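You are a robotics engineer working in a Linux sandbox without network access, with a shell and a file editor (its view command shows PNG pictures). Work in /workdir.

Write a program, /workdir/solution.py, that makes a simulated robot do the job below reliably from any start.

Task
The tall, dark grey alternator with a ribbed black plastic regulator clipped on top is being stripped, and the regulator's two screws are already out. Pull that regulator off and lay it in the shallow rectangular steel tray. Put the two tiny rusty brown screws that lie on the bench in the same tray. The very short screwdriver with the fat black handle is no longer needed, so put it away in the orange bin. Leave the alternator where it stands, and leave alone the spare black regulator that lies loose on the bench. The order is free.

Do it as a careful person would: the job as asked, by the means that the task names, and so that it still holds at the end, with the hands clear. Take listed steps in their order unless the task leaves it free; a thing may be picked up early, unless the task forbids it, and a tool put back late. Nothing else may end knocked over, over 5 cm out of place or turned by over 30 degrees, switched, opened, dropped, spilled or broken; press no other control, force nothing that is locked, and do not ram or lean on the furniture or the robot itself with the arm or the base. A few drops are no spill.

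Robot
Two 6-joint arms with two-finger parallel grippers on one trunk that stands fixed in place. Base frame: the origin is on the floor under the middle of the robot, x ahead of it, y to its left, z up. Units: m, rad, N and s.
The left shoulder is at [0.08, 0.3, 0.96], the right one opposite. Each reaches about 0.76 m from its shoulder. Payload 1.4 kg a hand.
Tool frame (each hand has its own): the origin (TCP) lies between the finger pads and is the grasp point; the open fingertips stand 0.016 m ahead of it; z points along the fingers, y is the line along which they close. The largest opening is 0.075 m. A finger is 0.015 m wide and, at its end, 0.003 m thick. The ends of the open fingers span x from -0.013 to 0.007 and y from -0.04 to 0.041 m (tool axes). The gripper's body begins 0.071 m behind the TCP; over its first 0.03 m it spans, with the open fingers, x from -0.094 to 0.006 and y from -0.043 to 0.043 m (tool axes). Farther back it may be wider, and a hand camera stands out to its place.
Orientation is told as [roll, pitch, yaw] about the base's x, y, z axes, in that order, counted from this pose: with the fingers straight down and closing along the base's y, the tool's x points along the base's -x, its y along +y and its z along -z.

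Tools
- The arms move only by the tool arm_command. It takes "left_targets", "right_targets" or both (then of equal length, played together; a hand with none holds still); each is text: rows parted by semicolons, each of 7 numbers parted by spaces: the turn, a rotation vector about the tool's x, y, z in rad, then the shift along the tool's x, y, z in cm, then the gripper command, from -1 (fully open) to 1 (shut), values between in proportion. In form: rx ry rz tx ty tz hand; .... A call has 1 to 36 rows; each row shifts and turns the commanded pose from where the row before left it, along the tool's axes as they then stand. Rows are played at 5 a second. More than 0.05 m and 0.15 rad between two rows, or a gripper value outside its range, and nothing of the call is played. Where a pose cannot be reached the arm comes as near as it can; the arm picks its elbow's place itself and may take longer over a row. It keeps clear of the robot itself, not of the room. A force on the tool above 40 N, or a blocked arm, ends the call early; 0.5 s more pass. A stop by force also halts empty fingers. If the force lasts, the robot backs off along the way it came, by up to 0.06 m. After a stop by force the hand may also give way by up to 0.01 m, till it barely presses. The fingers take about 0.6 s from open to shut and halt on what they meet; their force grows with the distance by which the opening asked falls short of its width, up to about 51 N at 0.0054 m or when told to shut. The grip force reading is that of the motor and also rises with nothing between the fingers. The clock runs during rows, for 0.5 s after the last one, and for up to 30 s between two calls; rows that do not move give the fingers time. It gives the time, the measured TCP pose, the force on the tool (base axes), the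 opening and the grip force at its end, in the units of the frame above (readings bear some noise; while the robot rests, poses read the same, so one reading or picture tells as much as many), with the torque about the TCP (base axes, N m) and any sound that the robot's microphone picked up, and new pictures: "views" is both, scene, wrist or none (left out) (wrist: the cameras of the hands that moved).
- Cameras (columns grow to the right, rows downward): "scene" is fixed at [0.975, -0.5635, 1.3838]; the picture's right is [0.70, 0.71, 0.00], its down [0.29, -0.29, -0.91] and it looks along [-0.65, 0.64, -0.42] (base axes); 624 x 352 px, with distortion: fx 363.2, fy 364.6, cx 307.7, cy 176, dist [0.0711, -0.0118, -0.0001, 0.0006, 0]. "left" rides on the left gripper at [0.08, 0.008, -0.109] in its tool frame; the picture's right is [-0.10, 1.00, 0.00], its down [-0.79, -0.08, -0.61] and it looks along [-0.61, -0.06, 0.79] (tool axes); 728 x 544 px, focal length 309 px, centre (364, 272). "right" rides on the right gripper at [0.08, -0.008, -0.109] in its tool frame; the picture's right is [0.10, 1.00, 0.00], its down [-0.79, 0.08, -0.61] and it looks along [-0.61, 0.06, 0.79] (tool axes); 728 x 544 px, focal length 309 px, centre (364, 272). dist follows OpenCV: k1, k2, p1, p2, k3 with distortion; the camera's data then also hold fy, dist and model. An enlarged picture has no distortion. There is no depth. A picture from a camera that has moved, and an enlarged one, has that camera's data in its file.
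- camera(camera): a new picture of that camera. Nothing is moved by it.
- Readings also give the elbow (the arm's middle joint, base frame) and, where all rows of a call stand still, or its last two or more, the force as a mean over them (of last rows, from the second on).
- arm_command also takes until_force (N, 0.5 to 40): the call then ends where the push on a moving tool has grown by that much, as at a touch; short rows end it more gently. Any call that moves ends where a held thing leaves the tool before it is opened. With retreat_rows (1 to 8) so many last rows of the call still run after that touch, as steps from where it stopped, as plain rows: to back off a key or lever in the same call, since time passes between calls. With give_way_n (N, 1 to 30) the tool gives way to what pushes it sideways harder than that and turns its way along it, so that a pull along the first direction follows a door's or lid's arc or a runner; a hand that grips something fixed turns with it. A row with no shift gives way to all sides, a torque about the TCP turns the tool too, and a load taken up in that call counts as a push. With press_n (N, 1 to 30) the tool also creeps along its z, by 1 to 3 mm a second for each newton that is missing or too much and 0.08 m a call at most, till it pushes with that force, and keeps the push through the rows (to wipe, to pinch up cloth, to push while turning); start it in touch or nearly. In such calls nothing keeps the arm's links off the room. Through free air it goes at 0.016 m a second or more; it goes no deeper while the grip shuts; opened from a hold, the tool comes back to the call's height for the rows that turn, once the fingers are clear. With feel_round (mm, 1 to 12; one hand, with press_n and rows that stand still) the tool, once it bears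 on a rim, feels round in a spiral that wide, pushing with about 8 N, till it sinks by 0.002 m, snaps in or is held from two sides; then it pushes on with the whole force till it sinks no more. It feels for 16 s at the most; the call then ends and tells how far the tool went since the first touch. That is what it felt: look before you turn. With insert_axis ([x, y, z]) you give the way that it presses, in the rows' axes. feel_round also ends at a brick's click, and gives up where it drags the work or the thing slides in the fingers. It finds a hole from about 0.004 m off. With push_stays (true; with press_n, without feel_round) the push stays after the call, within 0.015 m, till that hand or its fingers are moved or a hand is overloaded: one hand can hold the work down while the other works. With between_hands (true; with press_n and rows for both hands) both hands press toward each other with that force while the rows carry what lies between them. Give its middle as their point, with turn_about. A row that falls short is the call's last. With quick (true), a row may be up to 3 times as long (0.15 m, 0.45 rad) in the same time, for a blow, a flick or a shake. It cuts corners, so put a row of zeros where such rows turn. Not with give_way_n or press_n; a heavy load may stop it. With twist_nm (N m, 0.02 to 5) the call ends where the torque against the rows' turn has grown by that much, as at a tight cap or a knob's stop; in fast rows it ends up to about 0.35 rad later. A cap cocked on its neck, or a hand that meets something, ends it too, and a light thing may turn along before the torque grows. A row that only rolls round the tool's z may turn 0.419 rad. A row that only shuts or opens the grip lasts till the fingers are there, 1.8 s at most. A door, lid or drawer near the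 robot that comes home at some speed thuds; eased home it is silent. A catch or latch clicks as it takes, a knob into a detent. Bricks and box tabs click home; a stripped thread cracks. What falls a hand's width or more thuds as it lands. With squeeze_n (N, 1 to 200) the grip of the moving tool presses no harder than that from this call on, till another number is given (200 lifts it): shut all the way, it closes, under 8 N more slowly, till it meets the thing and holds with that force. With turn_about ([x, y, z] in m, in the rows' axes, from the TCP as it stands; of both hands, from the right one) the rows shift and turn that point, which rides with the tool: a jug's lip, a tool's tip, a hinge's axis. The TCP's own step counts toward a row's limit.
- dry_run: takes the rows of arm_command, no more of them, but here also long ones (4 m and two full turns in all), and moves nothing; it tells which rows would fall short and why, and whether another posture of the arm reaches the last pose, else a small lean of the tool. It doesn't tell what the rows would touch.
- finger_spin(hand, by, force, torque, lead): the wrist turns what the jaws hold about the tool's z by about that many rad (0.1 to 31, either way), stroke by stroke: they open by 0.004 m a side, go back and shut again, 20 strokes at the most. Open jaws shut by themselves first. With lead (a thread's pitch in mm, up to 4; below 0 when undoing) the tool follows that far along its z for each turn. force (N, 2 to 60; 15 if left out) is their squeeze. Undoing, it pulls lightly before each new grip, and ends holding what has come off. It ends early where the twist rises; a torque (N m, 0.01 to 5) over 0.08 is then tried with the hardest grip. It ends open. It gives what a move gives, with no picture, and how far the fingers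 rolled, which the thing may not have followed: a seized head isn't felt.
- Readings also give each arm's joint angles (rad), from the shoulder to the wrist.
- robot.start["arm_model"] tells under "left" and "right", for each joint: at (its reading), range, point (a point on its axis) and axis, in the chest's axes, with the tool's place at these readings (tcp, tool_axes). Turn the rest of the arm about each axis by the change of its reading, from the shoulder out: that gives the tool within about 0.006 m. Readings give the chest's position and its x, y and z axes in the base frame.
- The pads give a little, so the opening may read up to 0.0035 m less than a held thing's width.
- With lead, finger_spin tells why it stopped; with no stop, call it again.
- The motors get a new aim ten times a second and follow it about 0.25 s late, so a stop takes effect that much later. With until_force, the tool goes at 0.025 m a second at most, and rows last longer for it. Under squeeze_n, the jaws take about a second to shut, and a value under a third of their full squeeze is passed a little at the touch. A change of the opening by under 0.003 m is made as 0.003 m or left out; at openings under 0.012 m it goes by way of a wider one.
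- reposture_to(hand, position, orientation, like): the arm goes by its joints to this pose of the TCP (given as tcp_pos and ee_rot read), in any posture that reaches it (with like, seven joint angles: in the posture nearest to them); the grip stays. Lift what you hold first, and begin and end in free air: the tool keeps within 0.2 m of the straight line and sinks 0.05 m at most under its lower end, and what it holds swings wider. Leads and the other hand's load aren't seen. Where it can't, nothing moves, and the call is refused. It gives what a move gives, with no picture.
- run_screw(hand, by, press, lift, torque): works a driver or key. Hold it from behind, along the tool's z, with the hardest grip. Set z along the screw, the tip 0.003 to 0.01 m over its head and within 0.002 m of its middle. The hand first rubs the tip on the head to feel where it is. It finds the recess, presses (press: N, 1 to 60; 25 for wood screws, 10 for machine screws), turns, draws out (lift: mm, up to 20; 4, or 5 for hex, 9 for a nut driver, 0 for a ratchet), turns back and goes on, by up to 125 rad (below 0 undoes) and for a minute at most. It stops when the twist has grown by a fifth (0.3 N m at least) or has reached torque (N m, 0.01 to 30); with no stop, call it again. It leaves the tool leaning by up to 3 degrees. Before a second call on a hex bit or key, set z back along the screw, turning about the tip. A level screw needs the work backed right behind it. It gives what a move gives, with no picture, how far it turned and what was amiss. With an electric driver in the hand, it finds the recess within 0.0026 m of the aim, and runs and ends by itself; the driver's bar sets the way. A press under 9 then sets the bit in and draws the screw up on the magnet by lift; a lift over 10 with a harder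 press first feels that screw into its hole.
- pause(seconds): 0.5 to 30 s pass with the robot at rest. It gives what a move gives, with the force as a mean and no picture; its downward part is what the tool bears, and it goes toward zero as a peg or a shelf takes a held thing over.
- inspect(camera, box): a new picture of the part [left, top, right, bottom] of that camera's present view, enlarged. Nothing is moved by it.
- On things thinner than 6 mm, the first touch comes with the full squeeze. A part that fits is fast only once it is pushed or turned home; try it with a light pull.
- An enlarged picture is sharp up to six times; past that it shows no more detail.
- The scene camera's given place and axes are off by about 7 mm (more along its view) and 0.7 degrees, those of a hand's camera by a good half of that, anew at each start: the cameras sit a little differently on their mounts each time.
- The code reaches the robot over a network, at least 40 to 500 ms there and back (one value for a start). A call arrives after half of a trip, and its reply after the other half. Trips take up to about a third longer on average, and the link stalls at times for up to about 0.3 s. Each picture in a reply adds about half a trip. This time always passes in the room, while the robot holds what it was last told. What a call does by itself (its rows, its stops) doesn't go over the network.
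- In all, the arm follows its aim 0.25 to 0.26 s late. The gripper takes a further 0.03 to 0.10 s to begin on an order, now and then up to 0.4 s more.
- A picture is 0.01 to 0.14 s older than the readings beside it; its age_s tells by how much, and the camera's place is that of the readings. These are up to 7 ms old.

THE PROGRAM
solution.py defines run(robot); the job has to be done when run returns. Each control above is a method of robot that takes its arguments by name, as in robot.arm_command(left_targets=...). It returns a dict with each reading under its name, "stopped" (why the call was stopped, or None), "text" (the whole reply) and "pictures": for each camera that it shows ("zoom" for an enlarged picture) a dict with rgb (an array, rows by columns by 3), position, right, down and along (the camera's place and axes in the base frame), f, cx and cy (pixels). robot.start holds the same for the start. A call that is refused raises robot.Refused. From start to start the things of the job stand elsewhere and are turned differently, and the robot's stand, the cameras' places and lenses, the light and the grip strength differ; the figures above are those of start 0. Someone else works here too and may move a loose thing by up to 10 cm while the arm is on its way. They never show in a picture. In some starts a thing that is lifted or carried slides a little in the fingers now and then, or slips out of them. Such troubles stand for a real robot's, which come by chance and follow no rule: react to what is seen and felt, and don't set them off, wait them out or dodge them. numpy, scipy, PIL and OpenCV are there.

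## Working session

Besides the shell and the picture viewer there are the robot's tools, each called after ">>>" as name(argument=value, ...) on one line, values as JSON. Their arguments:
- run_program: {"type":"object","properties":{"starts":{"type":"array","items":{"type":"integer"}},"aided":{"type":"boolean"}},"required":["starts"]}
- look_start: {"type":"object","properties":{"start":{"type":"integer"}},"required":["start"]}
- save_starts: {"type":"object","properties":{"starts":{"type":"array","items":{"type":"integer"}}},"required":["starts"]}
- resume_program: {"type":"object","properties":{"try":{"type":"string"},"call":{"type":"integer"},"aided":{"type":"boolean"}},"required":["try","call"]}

Start 0 reads:
clock: 0.0
left_tcp_pos: [0.3933, 0.2993, 0.8911]
left_ee_rot: [0.006, 0.016, -0.01]
left_ft_force: [0.2, -0.5, 0.3]
left_wrist_torque: [0.02, 0.0, -0.01]
left_opening: 0.0751
left_grip_force: 0.2
left_joint angles: [0.005, 0.463, 0.0, 1.613, 1.084, 1.576, -0.005]
left_elbow: [0.1979, 0.2993, 1.1962]
right_tcp_pos: [0.3071, -0.3008, 0.8848]
right_ee_rot: [-0.007, -0.009, 0.009]
right_ft_force: [0.1, 0.6, -0.2]
right_wrist_torque: [0.01, 0.02, -0.02]
right_opening: 0.0751
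right_grip_force: 0.2
right_joint angles: [0.003, 0.138, 0.0, 2.065, 0.932, 1.578, -0.005]
right_elbow: [0.1159, -0.3001, 1.2221]
chest position: [0.0, 0.0002, 0.9599]
chest axes: [[1.0, 0.0, 0.0], [0.0, 1.0, 0.0], [0.0, 0.0, 1.0]]
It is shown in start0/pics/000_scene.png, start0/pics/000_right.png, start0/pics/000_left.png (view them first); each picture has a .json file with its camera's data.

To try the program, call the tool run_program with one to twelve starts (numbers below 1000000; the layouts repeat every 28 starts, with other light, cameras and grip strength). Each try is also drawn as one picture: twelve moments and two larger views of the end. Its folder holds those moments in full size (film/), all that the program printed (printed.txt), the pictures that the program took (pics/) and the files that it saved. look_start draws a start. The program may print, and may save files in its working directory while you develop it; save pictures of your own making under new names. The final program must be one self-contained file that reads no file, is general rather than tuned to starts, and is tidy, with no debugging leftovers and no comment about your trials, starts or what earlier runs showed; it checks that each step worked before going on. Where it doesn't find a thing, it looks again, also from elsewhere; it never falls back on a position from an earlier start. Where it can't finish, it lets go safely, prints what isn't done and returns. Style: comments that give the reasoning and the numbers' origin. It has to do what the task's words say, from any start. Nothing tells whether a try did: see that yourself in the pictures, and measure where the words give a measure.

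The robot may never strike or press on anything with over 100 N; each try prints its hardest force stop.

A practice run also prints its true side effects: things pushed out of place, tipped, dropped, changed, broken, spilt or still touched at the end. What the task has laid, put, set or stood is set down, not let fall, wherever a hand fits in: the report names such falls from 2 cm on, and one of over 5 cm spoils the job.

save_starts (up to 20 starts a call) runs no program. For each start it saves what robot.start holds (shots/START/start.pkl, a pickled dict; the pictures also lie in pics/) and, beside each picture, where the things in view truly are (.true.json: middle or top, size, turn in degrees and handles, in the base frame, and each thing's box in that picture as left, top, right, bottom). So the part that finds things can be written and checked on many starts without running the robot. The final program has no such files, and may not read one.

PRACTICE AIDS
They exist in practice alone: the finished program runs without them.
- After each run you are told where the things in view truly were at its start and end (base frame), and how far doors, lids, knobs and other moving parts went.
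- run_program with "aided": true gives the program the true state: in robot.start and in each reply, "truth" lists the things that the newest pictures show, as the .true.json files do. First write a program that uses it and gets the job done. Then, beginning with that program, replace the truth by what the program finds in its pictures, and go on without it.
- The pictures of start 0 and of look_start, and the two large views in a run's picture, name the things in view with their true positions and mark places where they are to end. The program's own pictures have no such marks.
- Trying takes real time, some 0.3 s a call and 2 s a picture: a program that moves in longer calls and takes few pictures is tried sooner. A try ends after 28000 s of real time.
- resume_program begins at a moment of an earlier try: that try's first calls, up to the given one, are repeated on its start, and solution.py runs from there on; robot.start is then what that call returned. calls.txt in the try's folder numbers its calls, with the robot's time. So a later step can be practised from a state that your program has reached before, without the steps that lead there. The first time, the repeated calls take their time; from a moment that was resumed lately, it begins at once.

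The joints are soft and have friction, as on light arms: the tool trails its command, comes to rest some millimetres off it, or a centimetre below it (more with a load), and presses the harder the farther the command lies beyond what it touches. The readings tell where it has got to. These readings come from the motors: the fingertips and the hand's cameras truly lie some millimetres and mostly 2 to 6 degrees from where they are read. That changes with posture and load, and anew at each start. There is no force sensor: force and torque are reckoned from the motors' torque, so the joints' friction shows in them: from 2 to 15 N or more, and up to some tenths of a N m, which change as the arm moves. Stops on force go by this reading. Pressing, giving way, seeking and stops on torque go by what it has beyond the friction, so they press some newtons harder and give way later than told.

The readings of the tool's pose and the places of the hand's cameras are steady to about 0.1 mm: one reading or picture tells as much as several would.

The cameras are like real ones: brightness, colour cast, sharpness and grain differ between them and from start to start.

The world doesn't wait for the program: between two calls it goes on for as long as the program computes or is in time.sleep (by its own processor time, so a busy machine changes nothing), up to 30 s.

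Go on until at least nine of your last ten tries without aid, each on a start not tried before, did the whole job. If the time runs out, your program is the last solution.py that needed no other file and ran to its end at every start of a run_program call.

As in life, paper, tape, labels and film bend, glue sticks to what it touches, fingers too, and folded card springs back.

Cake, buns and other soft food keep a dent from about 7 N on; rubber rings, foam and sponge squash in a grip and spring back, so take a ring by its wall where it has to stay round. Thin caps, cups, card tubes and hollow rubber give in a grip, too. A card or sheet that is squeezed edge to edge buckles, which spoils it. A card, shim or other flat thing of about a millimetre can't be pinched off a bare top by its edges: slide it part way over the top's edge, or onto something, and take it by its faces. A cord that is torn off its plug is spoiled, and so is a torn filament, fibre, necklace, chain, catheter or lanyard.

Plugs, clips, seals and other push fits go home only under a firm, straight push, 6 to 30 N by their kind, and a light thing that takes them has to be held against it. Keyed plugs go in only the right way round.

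```bash
cd /workdir; ls -laR . | head -50; cat start0/pics/*.json; nproc; free -g; python3 -V; pip list 2>/dev/null
```

```text
.:
total 16
drwxr-xr-x  4 agent agent 4096 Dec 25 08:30 .
drwxr-xr-x 22 root  root  4096 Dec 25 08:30 ..
drwxr-xr-x  2 agent agent 4096 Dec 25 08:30 pics
drwxr-xr-x  3 agent agent 4096 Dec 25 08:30 start0

./pics:
total 8
drwxr-xr-x 2 agent agent 4096 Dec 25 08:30 .
drwxr-xr-x 4 agent agent 4096 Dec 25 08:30 ..

./start0:
total 12
drwxr-xr-x 3 agent agent 4096 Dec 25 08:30 .
drwxr-xr-x 4 agent agent 4096 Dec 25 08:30 ..
drwxr-xr-x 2 agent agent 4096 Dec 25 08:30 pics

./start0/pics:
total 1528
drwxr-xr-x 2 agent agent   4096 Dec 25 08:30 .
drwxr-xr-x 3 agent agent   4096 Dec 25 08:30 ..
-rw-r--r-- 1 agent agent    198 Jan  1  1970 000_left.json
-rw-r--r-- 1 agent agent 534544 Jan  1  1970 000_left.png
-rw-r--r-- 1 agent agent    200 Jan  1  1970 000_right.json
-rw-r--r-- 1 agent agent 620543 Jan  1  1970 000_right.png
-rw-r--r-- 1 agent agent    273 Jan  1  1970 000_scene.json
-rw-r--r-- 1 agent agent 382021 Jan  1  1970 000_scene.png
{"position": [0.3151, 0.3082, 1.0019], "right": [0.1071, 0.9943, 0.0048], "down": [0.795, -0.0885, 0.6002], "along": [0.5972, -0.0605, -0.7998], "f": 309.4, "cx": 364.0, "cy": 272.0, "age_s": 0.029}{"position": [0.2274, -0.3089, 0.9934], "right": [-0.1067, 0.9942, -0.0062], "down": [0.7807, 0.0876, 0.6188], "along": [0.6158, 0.0612, -0.7856], "f": 309.4, "cx": 364.0, "cy": 272.0, "age_s": 0.037}{"position": [0.975, -0.5635, 1.3838], "right": [0.7048, 0.7094, 0.0], "down": [0.295, -0.293, -0.9095], "along": [-0.6452, 0.641, -0.4158], "f": 363.2, "cx": 307.7, "cy": 176.0, "fy": 364.6, "dist": [0.0711, -0.0118, -0.0001, 0.0006, 0], "model": "radial", "age_s": 0.031}2
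               total        used        free      shared  buff/cache   available
Mem:               3           0           3           0           0           3
Swap:              0           0           0
Python 3.13.15
```

View /workdir/start0/pics/000_scene.png

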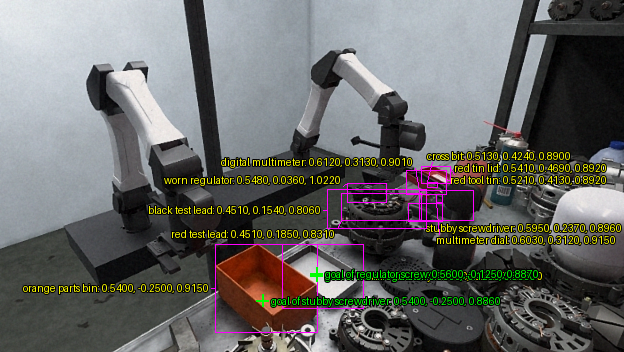

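View /workdir/start0/pics/000_right.png

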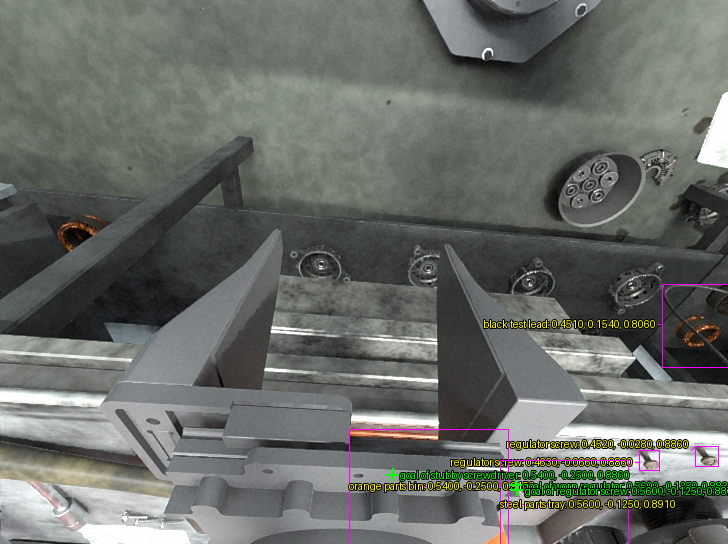

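View /workdir/start0/pics/000_left.png

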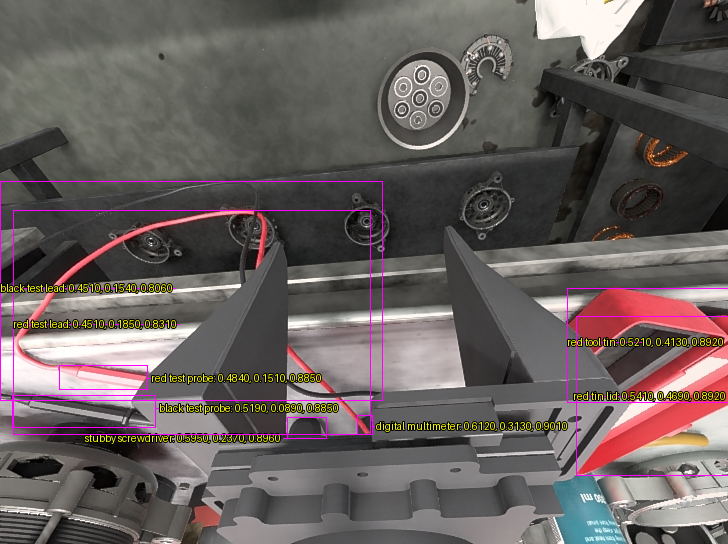

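>>> save_starts(starts=[0,1,2,3,4,5,6,7,8,9,10,11,12,13,14,15,16,17,18,19])

```text
shots/0: start.pkl, pics/000_scene.true.json, pics/000_right.true.json, pics/000_left.true.json
shots/1: start.pkl, pics/000_scene.true.json, pics/000_right.true.json, pics/000_left.true.json
shots/2: start.pkl, pics/000_scene.true.json, pics/000_right.true.json, pics/000_left.true.json
shots/3: start.pkl, pics/000_scene.true.json, pics/000_right.true.json, pics/000_left.true.json
shots/4: start.pkl, pics/000_scene.true.json, pics/000_right.true.json, pics/000_left.true.json
shots/5: start.pkl, pics/000_scene.true.json, pics/000_right.true.json, pics/000_left.true.json
shots/6: start.pkl, pics/000_scene.true.json, pics/000_right.true.json, pics/000_left.true.json
shots/7: start.pkl, pics/000_scene.true.json, pics/000_right.true.json, pics/000_left.true.json
shots/8: start.pkl, pics/000_scene.true.json, pics/000_right.true.json, pics/000_left.true.json
shots/9: start.pkl, pics/000_scene.true.json, pics/000_right.true.json, pics/000_left.true.json
shots/10: start.pkl, pics/000_scene.true.json, pics/000_right.true.json, pics/000_left.true.json
shots/11: start.pkl, pics/000_scene.true.json, pics/000_right.true.json, pics/000_left.true.json
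shots/12: start.pkl, pics/000_scene.true.json, pics/000_right.true.json, pics/000_left.true.json
shots/13: start.pkl, pics/000_scene.true.json, pics/000_right.true.json, pics/000_left.true.json
shots/14: start.pkl, pics/000_scene.true.json, pics/000_right.true.json, pics/000_left.true.json
shots/15: start.pkl, pics/000_scene.true.json, pics/000_right.true.json, pics/000_left.true.json
shots/16: start.pkl, pics/000_scene.true.json, pics/000_right.true.json, pics/000_left.true.json
shots/17: start.pkl, pics/000_scene.true.json, pics/000_right.true.json, pics/000_left.true.json
shots/18: start.pkl, pics/000_scene.true.json, pics/000_right.true.json, pics/000_left.true.json
shots/19: start.pkl, pics/000_scene.true.json, pics/000_right.true.json, pics/000_left.true.json
```

```bash
cd /workdir; ls -R shots | head -30; python3 -c "
import numpy, scipy, cv2, PIL; print(numpy.__version__, scipy.__version__, cv2.__version__, PIL.__version__)"; python3 -c "import matplotlib" ; python3 -c "import sklearn"; python3 -c "import torch"; which gcc g++
```

```text
shots:
0
1
10
11
12
13
14
15
16
17
18
19
2
3
4
5
6
7
8
9

shots/0:
pics
start.pkl

shots/0/pics:
000_left.json
000_left.png
000_left.true.json
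2.3.5 1.16.1 4.12.0 12.3.0Traceback (most recent call last):
  File "<string>", line 1, in <module>
    import matplotlib
ModuleNotFoundError: No module named 'matplotlib'
Traceback (most recent call last):
  File "<string>", line 1, in <module>
    import sklearn
ModuleNotFoundError: No module named 'sklearn'
Traceback (most recent call last):
  File "<string>", line 1, in <module>
    import torch
ModuleNotFoundError: No module named 'torch'
which: no gcc in (/usr/local/sbin:/usr/local/bin:/usr/sbin:/usr/bin:/sbin:/bin)
which: no g++ in (/usr/local/sbin:/usr/local/bin:/usr/sbin:/usr/bin:/sbin:/bin)
```

>>> save_starts(starts=[20,21,22,23,24,25,26,27,28,29,30,31,32,33,34,35,36,37,38,39])

```text
shots/20: start.pkl, pics/000_scene.true.json, pics/000_right.true.json, pics/000_left.true.json
shots/21: start.pkl, pics/000_scene.true.json, pics/000_right.true.json, pics/000_left.true.json
shots/22: start.pkl, pics/000_scene.true.json, pics/000_right.true.json, pics/000_left.true.json
shots/23: start.pkl, pics/000_scene.true.json, pics/000_right.true.json, pics/000_left.true.json
shots/24: start.pkl, pics/000_scene.true.json, pics/000_right.true.json, pics/000_left.true.json
shots/25: start.pkl, pics/000_scene.true.json, pics/000_right.true.json, pics/000_left.true.json
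shots/26: start.pkl, pics/000_scene.true.json, pics/000_right.true.json, pics/000_left.true.json
shots/27: start.pkl, pics/000_scene.true.json, pics/000_right.true.json, pics/000_left.true.json
shots/28: start.pkl, pics/000_scene.true.json, pics/000_right.true.json, pics/000_left.true.json
shots/29: start.pkl, pics/000_scene.true.json, pics/000_right.true.json, pics/000_left.true.json
shots/30: start.pkl, pics/000_scene.true.json, pics/000_right.true.json, pics/000_left.true.json
shots/31: start.pkl, pics/000_scene.true.json, pics/000_right.true.json, pics/000_left.true.json
shots/32: start.pkl, pics/000_scene.true.json, pics/000_right.true.json, pics/000_left.true.json
shots/33: start.pkl, pics/000_scene.true.json, pics/000_right.true.json, pics/000_left.true.json
shots/34: start.pkl, pics/000_scene.true.json, pics/000_right.true.json, pics/000_left.true.json
shots/35: start.pkl, pics/000_scene.true.json, pics/000_right.true.json, pics/000_left.true.json
shots/36: start.pkl, pics/000_scene.true.json, pics/000_right.true.json, pics/000_left.true.json
shots/37: start.pkl, pics/000_scene.true.json, pics/000_right.true.json, pics/000_left.true.json
shots/38: start.pkl, pics/000_scene.true.json, pics/000_right.true.json, pics/000_left.true.json
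shots/39: start.pkl, pics/000_scene.true.json, pics/000_right.true.json, pics/000_left.true.json
```

```bash
cd /workdir; cat shots/0/pics/000_scene.true.json; echo; cat shots/0/pics/000_right.true.json; echo;  cat shots/0/pics/000_left.true.json; python3 -c "
import pickle
s=pickle.load(open('shots/0/start.pkl','rb'))
for k,v in s.items():
    if k=='pictures':
        for c,p in v.items(): print(c,{a:(b if a!='rgb' else b.shape) for a,b in p.items()})
    else: print(k,repr(v))
"
```

```text
{"time_s": 0.0, "things": [{"name": "worn regulator", "centre": [0.548, 0.036, 1.022], "size": [0.061, 0.087, 0.028], "yaw": -78.0, "tilt": 0, "foot_top_z": [1.008, 1.036], "box": [347, 183, 386, 202]}, {"name": "steel parts tray", "top": [0.56, -0.125, 0.883], "size": [0.13, 0.08], "yaw": 0.0}, {"name": "regulator screw", "centre": [0.463, -0.066, 0.886], "size": [0.01, 0.01, 0.012], "yaw": -129.0, "tilt": 0, "foot_top_z": [0.88, 0.892]}, {"name": "steel parts tray", "centre": [0.56, -0.125, 0.891], "size": [0.15, 0.1, 0.022], "yaw": 0.0, "tilt": 0, "foot_top_z": [0.88, 0.902], "box": [282, 244, 363, 308]}, {"name": "regulator screw", "centre": [0.452, -0.028, 0.886], "size": [0.01, 0.01, 0.012], "yaw": 103.0, "tilt": 0, "foot_top_z": [0.88, 0.892]}, {"name": "stubby screwdriver", "centre": [0.595, 0.237, 0.896], "size": [0.027, 0.033, 0.09], "yaw": -90.0, "tilt": 89, "foot_top_z": [0.879, 0.914], "box": [408, 203, 442, 221]}, {"name": "orange parts bin", "centre": [0.54, -0.25, 0.915], "size": [0.17, 0.1, 0.07], "yaw": 0.0, "tilt": 0, "foot_top_z": [0.88, 0.95], "box": [215, 244, 317, 332]}, {"name": "red test lead", "centre": [0.451, 0.185, 0.831], "corners": [[0.548, 0.293, 0.918], [0.535, 0.292, 0.911], [0.429, 0.09, 0.827], [0.452, 0.084, 0.883]], "top_z": 0.918, "box": [341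, 193, 421, 220]}, {"name": "red tool tin", "centre": [0.521, 0.413, 0.892], "size": [0.182, 0.056, 0.024], "yaw": -19.0, "tilt": 0, "foot_top_z": [0.88, 0.904], "box": [406, 170, 446, 194]}, {"name": "cross bit", "centre": [0.513, 0.424, 0.89], "size": [0.008, 0.007, 0.036], "yaw": -105.0, "tilt": 90, "foot_top_z": [0.884, 0.895], "box": [427, 182, 437, 187]}, {"name": "red test probe", "centre": [0.484, 0.151, 0.885], "size": [0.013, 0.013, 0.112], "yaw": -22.0, "tilt": 92, "foot_top_z": [0.875, 0.896]}, {"name": "black test lead", "centre": [0.451, 0.154, 0.806], "corners": [[0.546, 0.325, 0.918], [0.529, 0.322, 0.905], [0.425, 0.033, 0.832], [0.488, 0.029, 0.884]], "top_z": 0.918, "box": [327, 189, 426, 228]}, {"name": "multimeter dial", "centre": [0.603, 0.312, 0.915], "handles": [[0.603, 0.312, 0.919]], "moves": "turns", "axis": [0.0, 0.0, 1.0], "pivot": [0.603, 0.312, 0.913], "now": 0.0, "shut_open": [-100.0, 100.0], "box": [436, 194, 442, 202]}, {"name": "digital multimeter", "centre": [0.612, 0.313, 0.901], "size": [0.068, 0.129, 0.042], "yaw": -86.0, "tilt": 0, "foot_top_z": [0.88, 0.922], "box": [419, 190, 473, 220]}, {"name": "red tin lid", "centre": [0.541, 0.469, 0.892], "handles": [[0.552, 0.499, 0.903]], "moves": "turns", "axis": [-0.94, 0.33, 0.0], "pivot": [0.531, 0.44, 0.904], "now": 180.0, "shut_open": [0.0, 180.0], "box": [421, 166, 450, 183]}, {"name": "black test probe", "centre": [0.519, 0.089, 0.885], "size": [0.013, 0.013, 0.112], "yaw": -26.0, "tilt": 92, "foot_top_z": [0.875, 0.896]}]}
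{"time_s": 0.0, "things": [{"name": "worn regulator", "centre": [0.548, 0.036, 1.022], "size": [0.061, 0.087, 0.028], "yaw": -78.0, "tilt": 0, "foot_top_z": [1.008, 1.036]}, {"name": "steel parts tray", "top": [0.56, -0.125, 0.883], "size": [0.13, 0.08], "yaw": 0.0}, {"name": "regulator screw", "centre": [0.463, -0.066, 0.886], "size": [0.01, 0.01, 0.012], "yaw": -129.0, "tilt": 0, "foot_top_z": [0.88, 0.892], "box": [639, 450, 659, 470]}, {"name": "steel parts tray", "centre": [0.56, -0.125, 0.891], "size": [0.15, 0.1, 0.022], "yaw": 0.0, "tilt": 0, "foot_top_z": [0.88, 0.902], "box": [500, 460, 628, 544]}, {"name": "regulator screw", "centre": [0.452, -0.028, 0.886], "size": [0.01, 0.01, 0.012], "yaw": 103.0, "tilt": 0, "foot_top_z": [0.88, 0.892], "box": [695, 446, 718, 466]}, {"name": "stubby screwdriver", "centre": [0.595, 0.237, 0.896], "size": [0.027, 0.033, 0.09], "yaw": -90.0, "tilt": 89, "foot_top_z": [0.879, 0.914]}, {"name": "orange parts bin", "centre": [0.54, -0.25, 0.915], "size": [0.17, 0.1, 0.07], "yaw": 0.0, "tilt": 0, "foot_top_z": [0.88, 0.95], "box": [349, 429, 508, 544]}, {"name": "red test lead", "centre": [0.451, 0.185, 0.831], "corners": [[0.548, 0.293, 0.918], [0.535, 0.292, 0.911], [0.429, 0.09, 0.827], [0.452, 0.084, 0.883]], "top_z": 0.918}, {"name": "red tool tin", "centre": [0.521, 0.413, 0.892], "size": [0.182, 0.056, 0.024], "yaw": -19.0, "tilt": 0, "foot_top_z": [0.88, 0.904]}, {"name": "cross bit", "centre": [0.513, 0.424, 0.89], "size": [0.008, 0.007, 0.036], "yaw": -105.0, "tilt": 90, "foot_top_z": [0.884, 0.895]}, {"name": "red test probe", "centre": [0.484, 0.151, 0.885], "size": [0.013, 0.013, 0.112], "yaw": -22.0, "tilt": 92, "foot_top_z": [0.875, 0.896]}, {"name": "black test lead", "centre": [0.451, 0.154, 0.806], "corners": [[0.546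, 0.325, 0.918], [0.529, 0.322, 0.905], [0.425, 0.033, 0.832], [0.488, 0.029, 0.884]], "top_z": 0.918, "box": [662, 284, 728, 367]}, {"name": "multimeter dial", "centre": [0.603, 0.312, 0.915], "handles": [[0.603, 0.312, 0.919]], "moves": "turns", "axis": [0.0, 0.0, 1.0], "pivot": [0.603, 0.312, 0.913], "now": 0.0, "shut_open": [-100.0, 100.0]}, {"name": "digital multimeter", "centre": [0.612, 0.313, 0.901], "size": [0.068, 0.129, 0.042], "yaw": -86.0, "tilt": 0, "foot_top_z": [0.88, 0.922]}, {"name": "red tin lid", "centre": [0.541, 0.469, 0.892], "handles": [[0.552, 0.499, 0.903]], "moves": "turns", "axis": [-0.94, 0.33, 0.0], "pivot": [0.531, 0.44, 0.904], "now": 180.0, "shut_open": [0.0, 180.0]}, {"name": "black test probe", "centre": [0.519, 0.089, 0.885], "size": [0.013, 0.013, 0.112], "yaw": -26.0, "tilt": 92, "foot_top_z": [0.875, 0.896]}]}
{"time_s": 0.0, "things": [{"name": "worn regulator", "centre": [0.548, 0.036, 1.022], "size": [0.061, 0.087, 0.028], "yaw": -78.0, "tilt": 0, "foot_top_z": [1.008, 1.036]}, {"name": "steel parts tray", "top": [0.56, -0.125, 0.883], "size": [0.13, 0.08], "yaw": 0.0}, {"name": "regulator screw", "centre": [0.463, -0.066, 0.886], "size": [0.01, 0.01, 0.012], "yaw": -129.0, "tilt": 0, "foot_top_z": [0.88, 0.892]}, {"name": "steel parts tray", "centre": [0.56, -0.125, 0.891], "size": [0.15, 0.1, 0.022], "yaw": 0.0, "tilt": 0, "foot_top_z": [0.88, 0.902]}, {"name": "regulator screw", "centre": [0.452, -0.028, 0.886], "size": [0.01, 0.01, 0.012], "yaw": 103.0, "tilt": 0, "foot_top_z": [0.88, 0.892]}, {"name": "stubby screwdriver", "centre": [0.595, 0.237, 0.896], "size": [0.027, 0.033, 0.09], "yaw": -90.0, "tilt": 89, "foot_top_z": [0.879, 0.914], "box": [287, 417, 326, 438]}, {"name": "orange parts bin", "centre": [0.54, -0.25, 0.915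], "size": [0.17, 0.1, 0.07], "yaw": 0.0, "tilt": 0, "foot_top_z": [0.88, 0.95]}, {"name": "red test lead", "centre": [0.451, 0.185, 0.831], "corners": [[0.548, 0.293, 0.918], [0.535, 0.292, 0.911], [0.429, 0.09, 0.827], [0.452, 0.084, 0.883]], "top_z": 0.918, "box": [13, 210, 370, 434]}, {"name": "red tool tin", "centre": [0.521, 0.413, 0.892], "size": [0.182, 0.056, 0.024], "yaw": -19.0, "tilt": 0, "foot_top_z": [0.88, 0.904], "box": [567, 288, 728, 402]}, {"name": "cross bit", "centre": [0.513, 0.424, 0.89], "size": [0.008, 0.007, 0.036], "yaw": -105.0, "tilt": 90, "foot_top_z": [0.884, 0.895]}, {"name": "red test probe", "centre": [0.484, 0.151, 0.885], "size": [0.013, 0.013, 0.112], "yaw": -22.0, "tilt": 92, "foot_top_z": [0.875, 0.896], "box": [59, 365, 147, 389]}, {"name": "black test lead", "centre": [0.451, 0.154, 0.806], "corners": [[0.546, 0.325, 0.918], [0.529, 0.322, 0.905], [0.425, 0.033, 0.832], [0.488, 0.029, 0.884]], "top_z": 0.918, "box": [0, 181, 382, 400]}, {"name": "multimeter dial", "centre": [0.603, 0.312, 0.915], "handles": [[0.603, 0.312, 0.919]], "moves": "turns", "axis": [0.0, 0.0, 1.0], "pivot": [0.603, 0.312, 0.913], "now": 0.0, "shut_open": [-100.0, 100.0]}, {"name": "digital multimeter", "centre": [0.612, 0.313, 0.901], "size": [0.068, 0.129, 0.042], "yaw": -86.0, "tilt": 0, "foot_top_z": [0.88, 0.922], "box": [357, 415, 372, 434]}, {"name": "red tin lid", "centre": [0.541, 0.469, 0.892], "handles": [[0.552, 0.499, 0.903]], "moves": "turns", "axis": [-0.94, 0.33, 0.0], "pivot": [0.531, 0.44, 0.904], "now": 180.0, "shut_open": [0.0, 180.0], "box": [576, 316, 728, 475]}, {"name": "black test probe", "centre": [0.519, 0.089, 0.885], "size": [0.013, 0.013, 0.112], "yaw": -26.0, "tilt": 92, "foot_top_z": [0.875, 0.896], "box": [12, 395, 155, 427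]}]}stopped None
text 'clock: 0.0\nleft_tcp_pos: [0.3933, 0.2993, 0.8911]\nleft_ee_rot: [0.006, 0.016, -0.01]\nleft_ft_force: [0.2, -0.5, 0.3]\nleft_wrist_torque: [0.02, 0.0, -0.01]\nleft_opening: 0.0751\nleft_grip_force: 0.2\nleft_joint angles: [0.005, 0.463, 0.0, 1.613, 1.084, 1.576, -0.005]\nleft_elbow: [0.1979, 0.2993, 1.1962]\nright_tcp_pos: [0.3071, -0.3008, 0.8848]\nright_ee_rot: [-0.007, -0.009, 0.009]\nright_ft_force: [0.1, 0.6, -0.2]\nright_wrist_torque: [0.01, 0.02, -0.02]\nright_opening: 0.0751\nright_grip_force: 0.2\nright_joint angles: [0.003, 0.138, 0.0, 2.065, 0.932, 1.578, -0.005]\nright_elbow: [0.1159, -0.3001, 1.2221]\nchest position: [0.0, 0.0002, 0.9599]\nchest axes: [[1.0, 0.0, 0.0], [0.0, 1.0, 0.0], [0.0, 0.0, 1.0]]'
clock 0.0
left_tcp_pos [0.3933, 0.2993, 0.8911]
left_ee_rot [0.006, 0.016, -0.01]
left_ft_force [0.2, -0.5, 0.3]
left_wrist_torque [0.02, 0.0, -0.01]
left_opening 0.0751
left_grip_force 0.2
left_joint angles [0.005, 0.463, 0.0, 1.613, 1.084, 1.576, -0.005]
left_elbow [0.1979, 0.2993, 1.1962]
right_tcp_pos [0.3071, -0.3008, 0.8848]
right_ee_rot [-0.007, -0.009, 0.009]
right_ft_force [0.1, 0.6, -0.2]
right_wrist_torque [0.01, 0.02, -0.02]
right_opening 0.0751
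right_grip_force 0.2
right_joint angles [0.003, 0.138, 0.0, 2.065, 0.932, 1.578, -0.005]
right_elbow [0.1159, -0.3001, 1.2221]
chest position [0.0, 0.0002, 0.9599]
chest axes [[1.0, 0.0, 0.0], [0.0, 1.0, 0.0], [0.0, 0.0, 1.0]]
scene {'position': array([ 0.975 , -0.5635,  1.3838]), 'right': array([0.7048, 0.7094, 0.    ]), 'down': array([ 0.295 , -0.293 , -0.9095]), 'along': array([-0.6452,  0.641 , -0.4158]), 'f': 363.2, 'cx': 307.7, 'cy': 176.0, 'fy': 364.6, 'dist': array([ 0.0711, -0.0118, -0.0001,  0.0006,  0.    ]), 'model': 'radial', 'age_s': 0.031, 'rgb': (352, 624, 3)}
right {'position': array([ 0.2274, -0.3089,  0.9934]), 'right': array([-0.1067,  0.9942, -0.0062]), 'down': array([0.7807, 0.0876, 0.6188]), 'along': array([ 0.6158,  0.0612, -0.7856]), 'f': 309.4, 'cx': 364.0, 'cy': 272.0, 'age_s': 0.037, 'rgb': (544, 728, 3)}
left {'position': array([0.3151, 0.3082, 1.0019]), 'right': array([0.1071, 0.9943, 0.0048]), 'down': array([ 0.795 , -0.0885,  0.6002]), 'along': array([ 0.5972, -0.0605, -0.7998]), 'f': 309.4, 'cx': 364.0, 'cy': 272.0, 'age_s': 0.029, 'rgb': (544, 728, 3)}
arm_model {'left': {'at': [0.00506, 0.46164, 0.0, 1.61234, 1.08315, 1.57586, -0.00506], 'range': [[-2.58309, 3.01942], [-1.53589, 2.05949], [0.0, 0.0], [0.03491, 3.05433], [-1.53589, 1.53589], [0.03491, 3.10669], [-2.05949, 2.05949]], 'point': [[0.06, 0.3, -0.0409], [0.08, 0.2999, 0.0], [0.08, 0.2999, 0.0], [0.1976, 0.2993, 0.2364], [0.4412, 0.298, 0.1708], [0.4795, 0.2978, 0.0962], [0.4394, 0.2982, 0.0615]], 'axis': [[0.0, 0.0, -1.0], [0.0051, 1.0, 0.0], [0.0, 0.0, 0.0], [0.0051, 1.0, 0.0], [0.0051, 1.0, 0.0], [0.9999, -0.0051, -0.0157], [0.0156, -0.0052, 0.9999]], 'slides': [False, False, False, False, False, False, False], 'tcp': [0.3934, 0.2994, -0.0688], 'tool_axes': [[-0.9998, 0.0102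, 0.0157], [0.0103, 0.9999, 0.0051], [-0.0156, 0.0052, -0.9999]]}, 'right': {'at': [0.00279, 0.13736, 0.0, 2.06403, 0.93218, 1.57743, -0.00576], 'range': [[-2.58309, 3.01942], [-1.53589, 2.05949], [0.0, 0.0], [0.03491, 3.05433], [-1.53589, 1.53589], [0.03491, 3.10669], [-2.05949, 2.05949]], 'point': [[0.06, -0.3, -0.0409], [0.08, -0.2999, 0.0], [0.08, -0.2999, 0.0], [0.1162, -0.2998, 0.2615], [0.3494, -0.2992, 0.1655], [0.3895, -0.2991, 0.0918], [0.3503, -0.2994, 0.0562]], 'axis': [[0.0, 0.0, 1.0], [-0.0028, 1.0, 0.0], [0.0, 0.0, 0.0], [-0.0028, 1.0, 0.0], [-0.0028, 1.0, 0.0], [-1.0, -0.0028, -0.008], [0.008, -0.0066, -0.9999]], 'slides': [False, False, False, False, False, False, False], 'tcp': [0.3073, -0.3007, -0.0751], 'tool_axes': [[-0.9999, -0.0085, -0.0079], [-0.0085, 0.9999, -0.0067], [0.008, -0.0066, -0.9999]]}}
```

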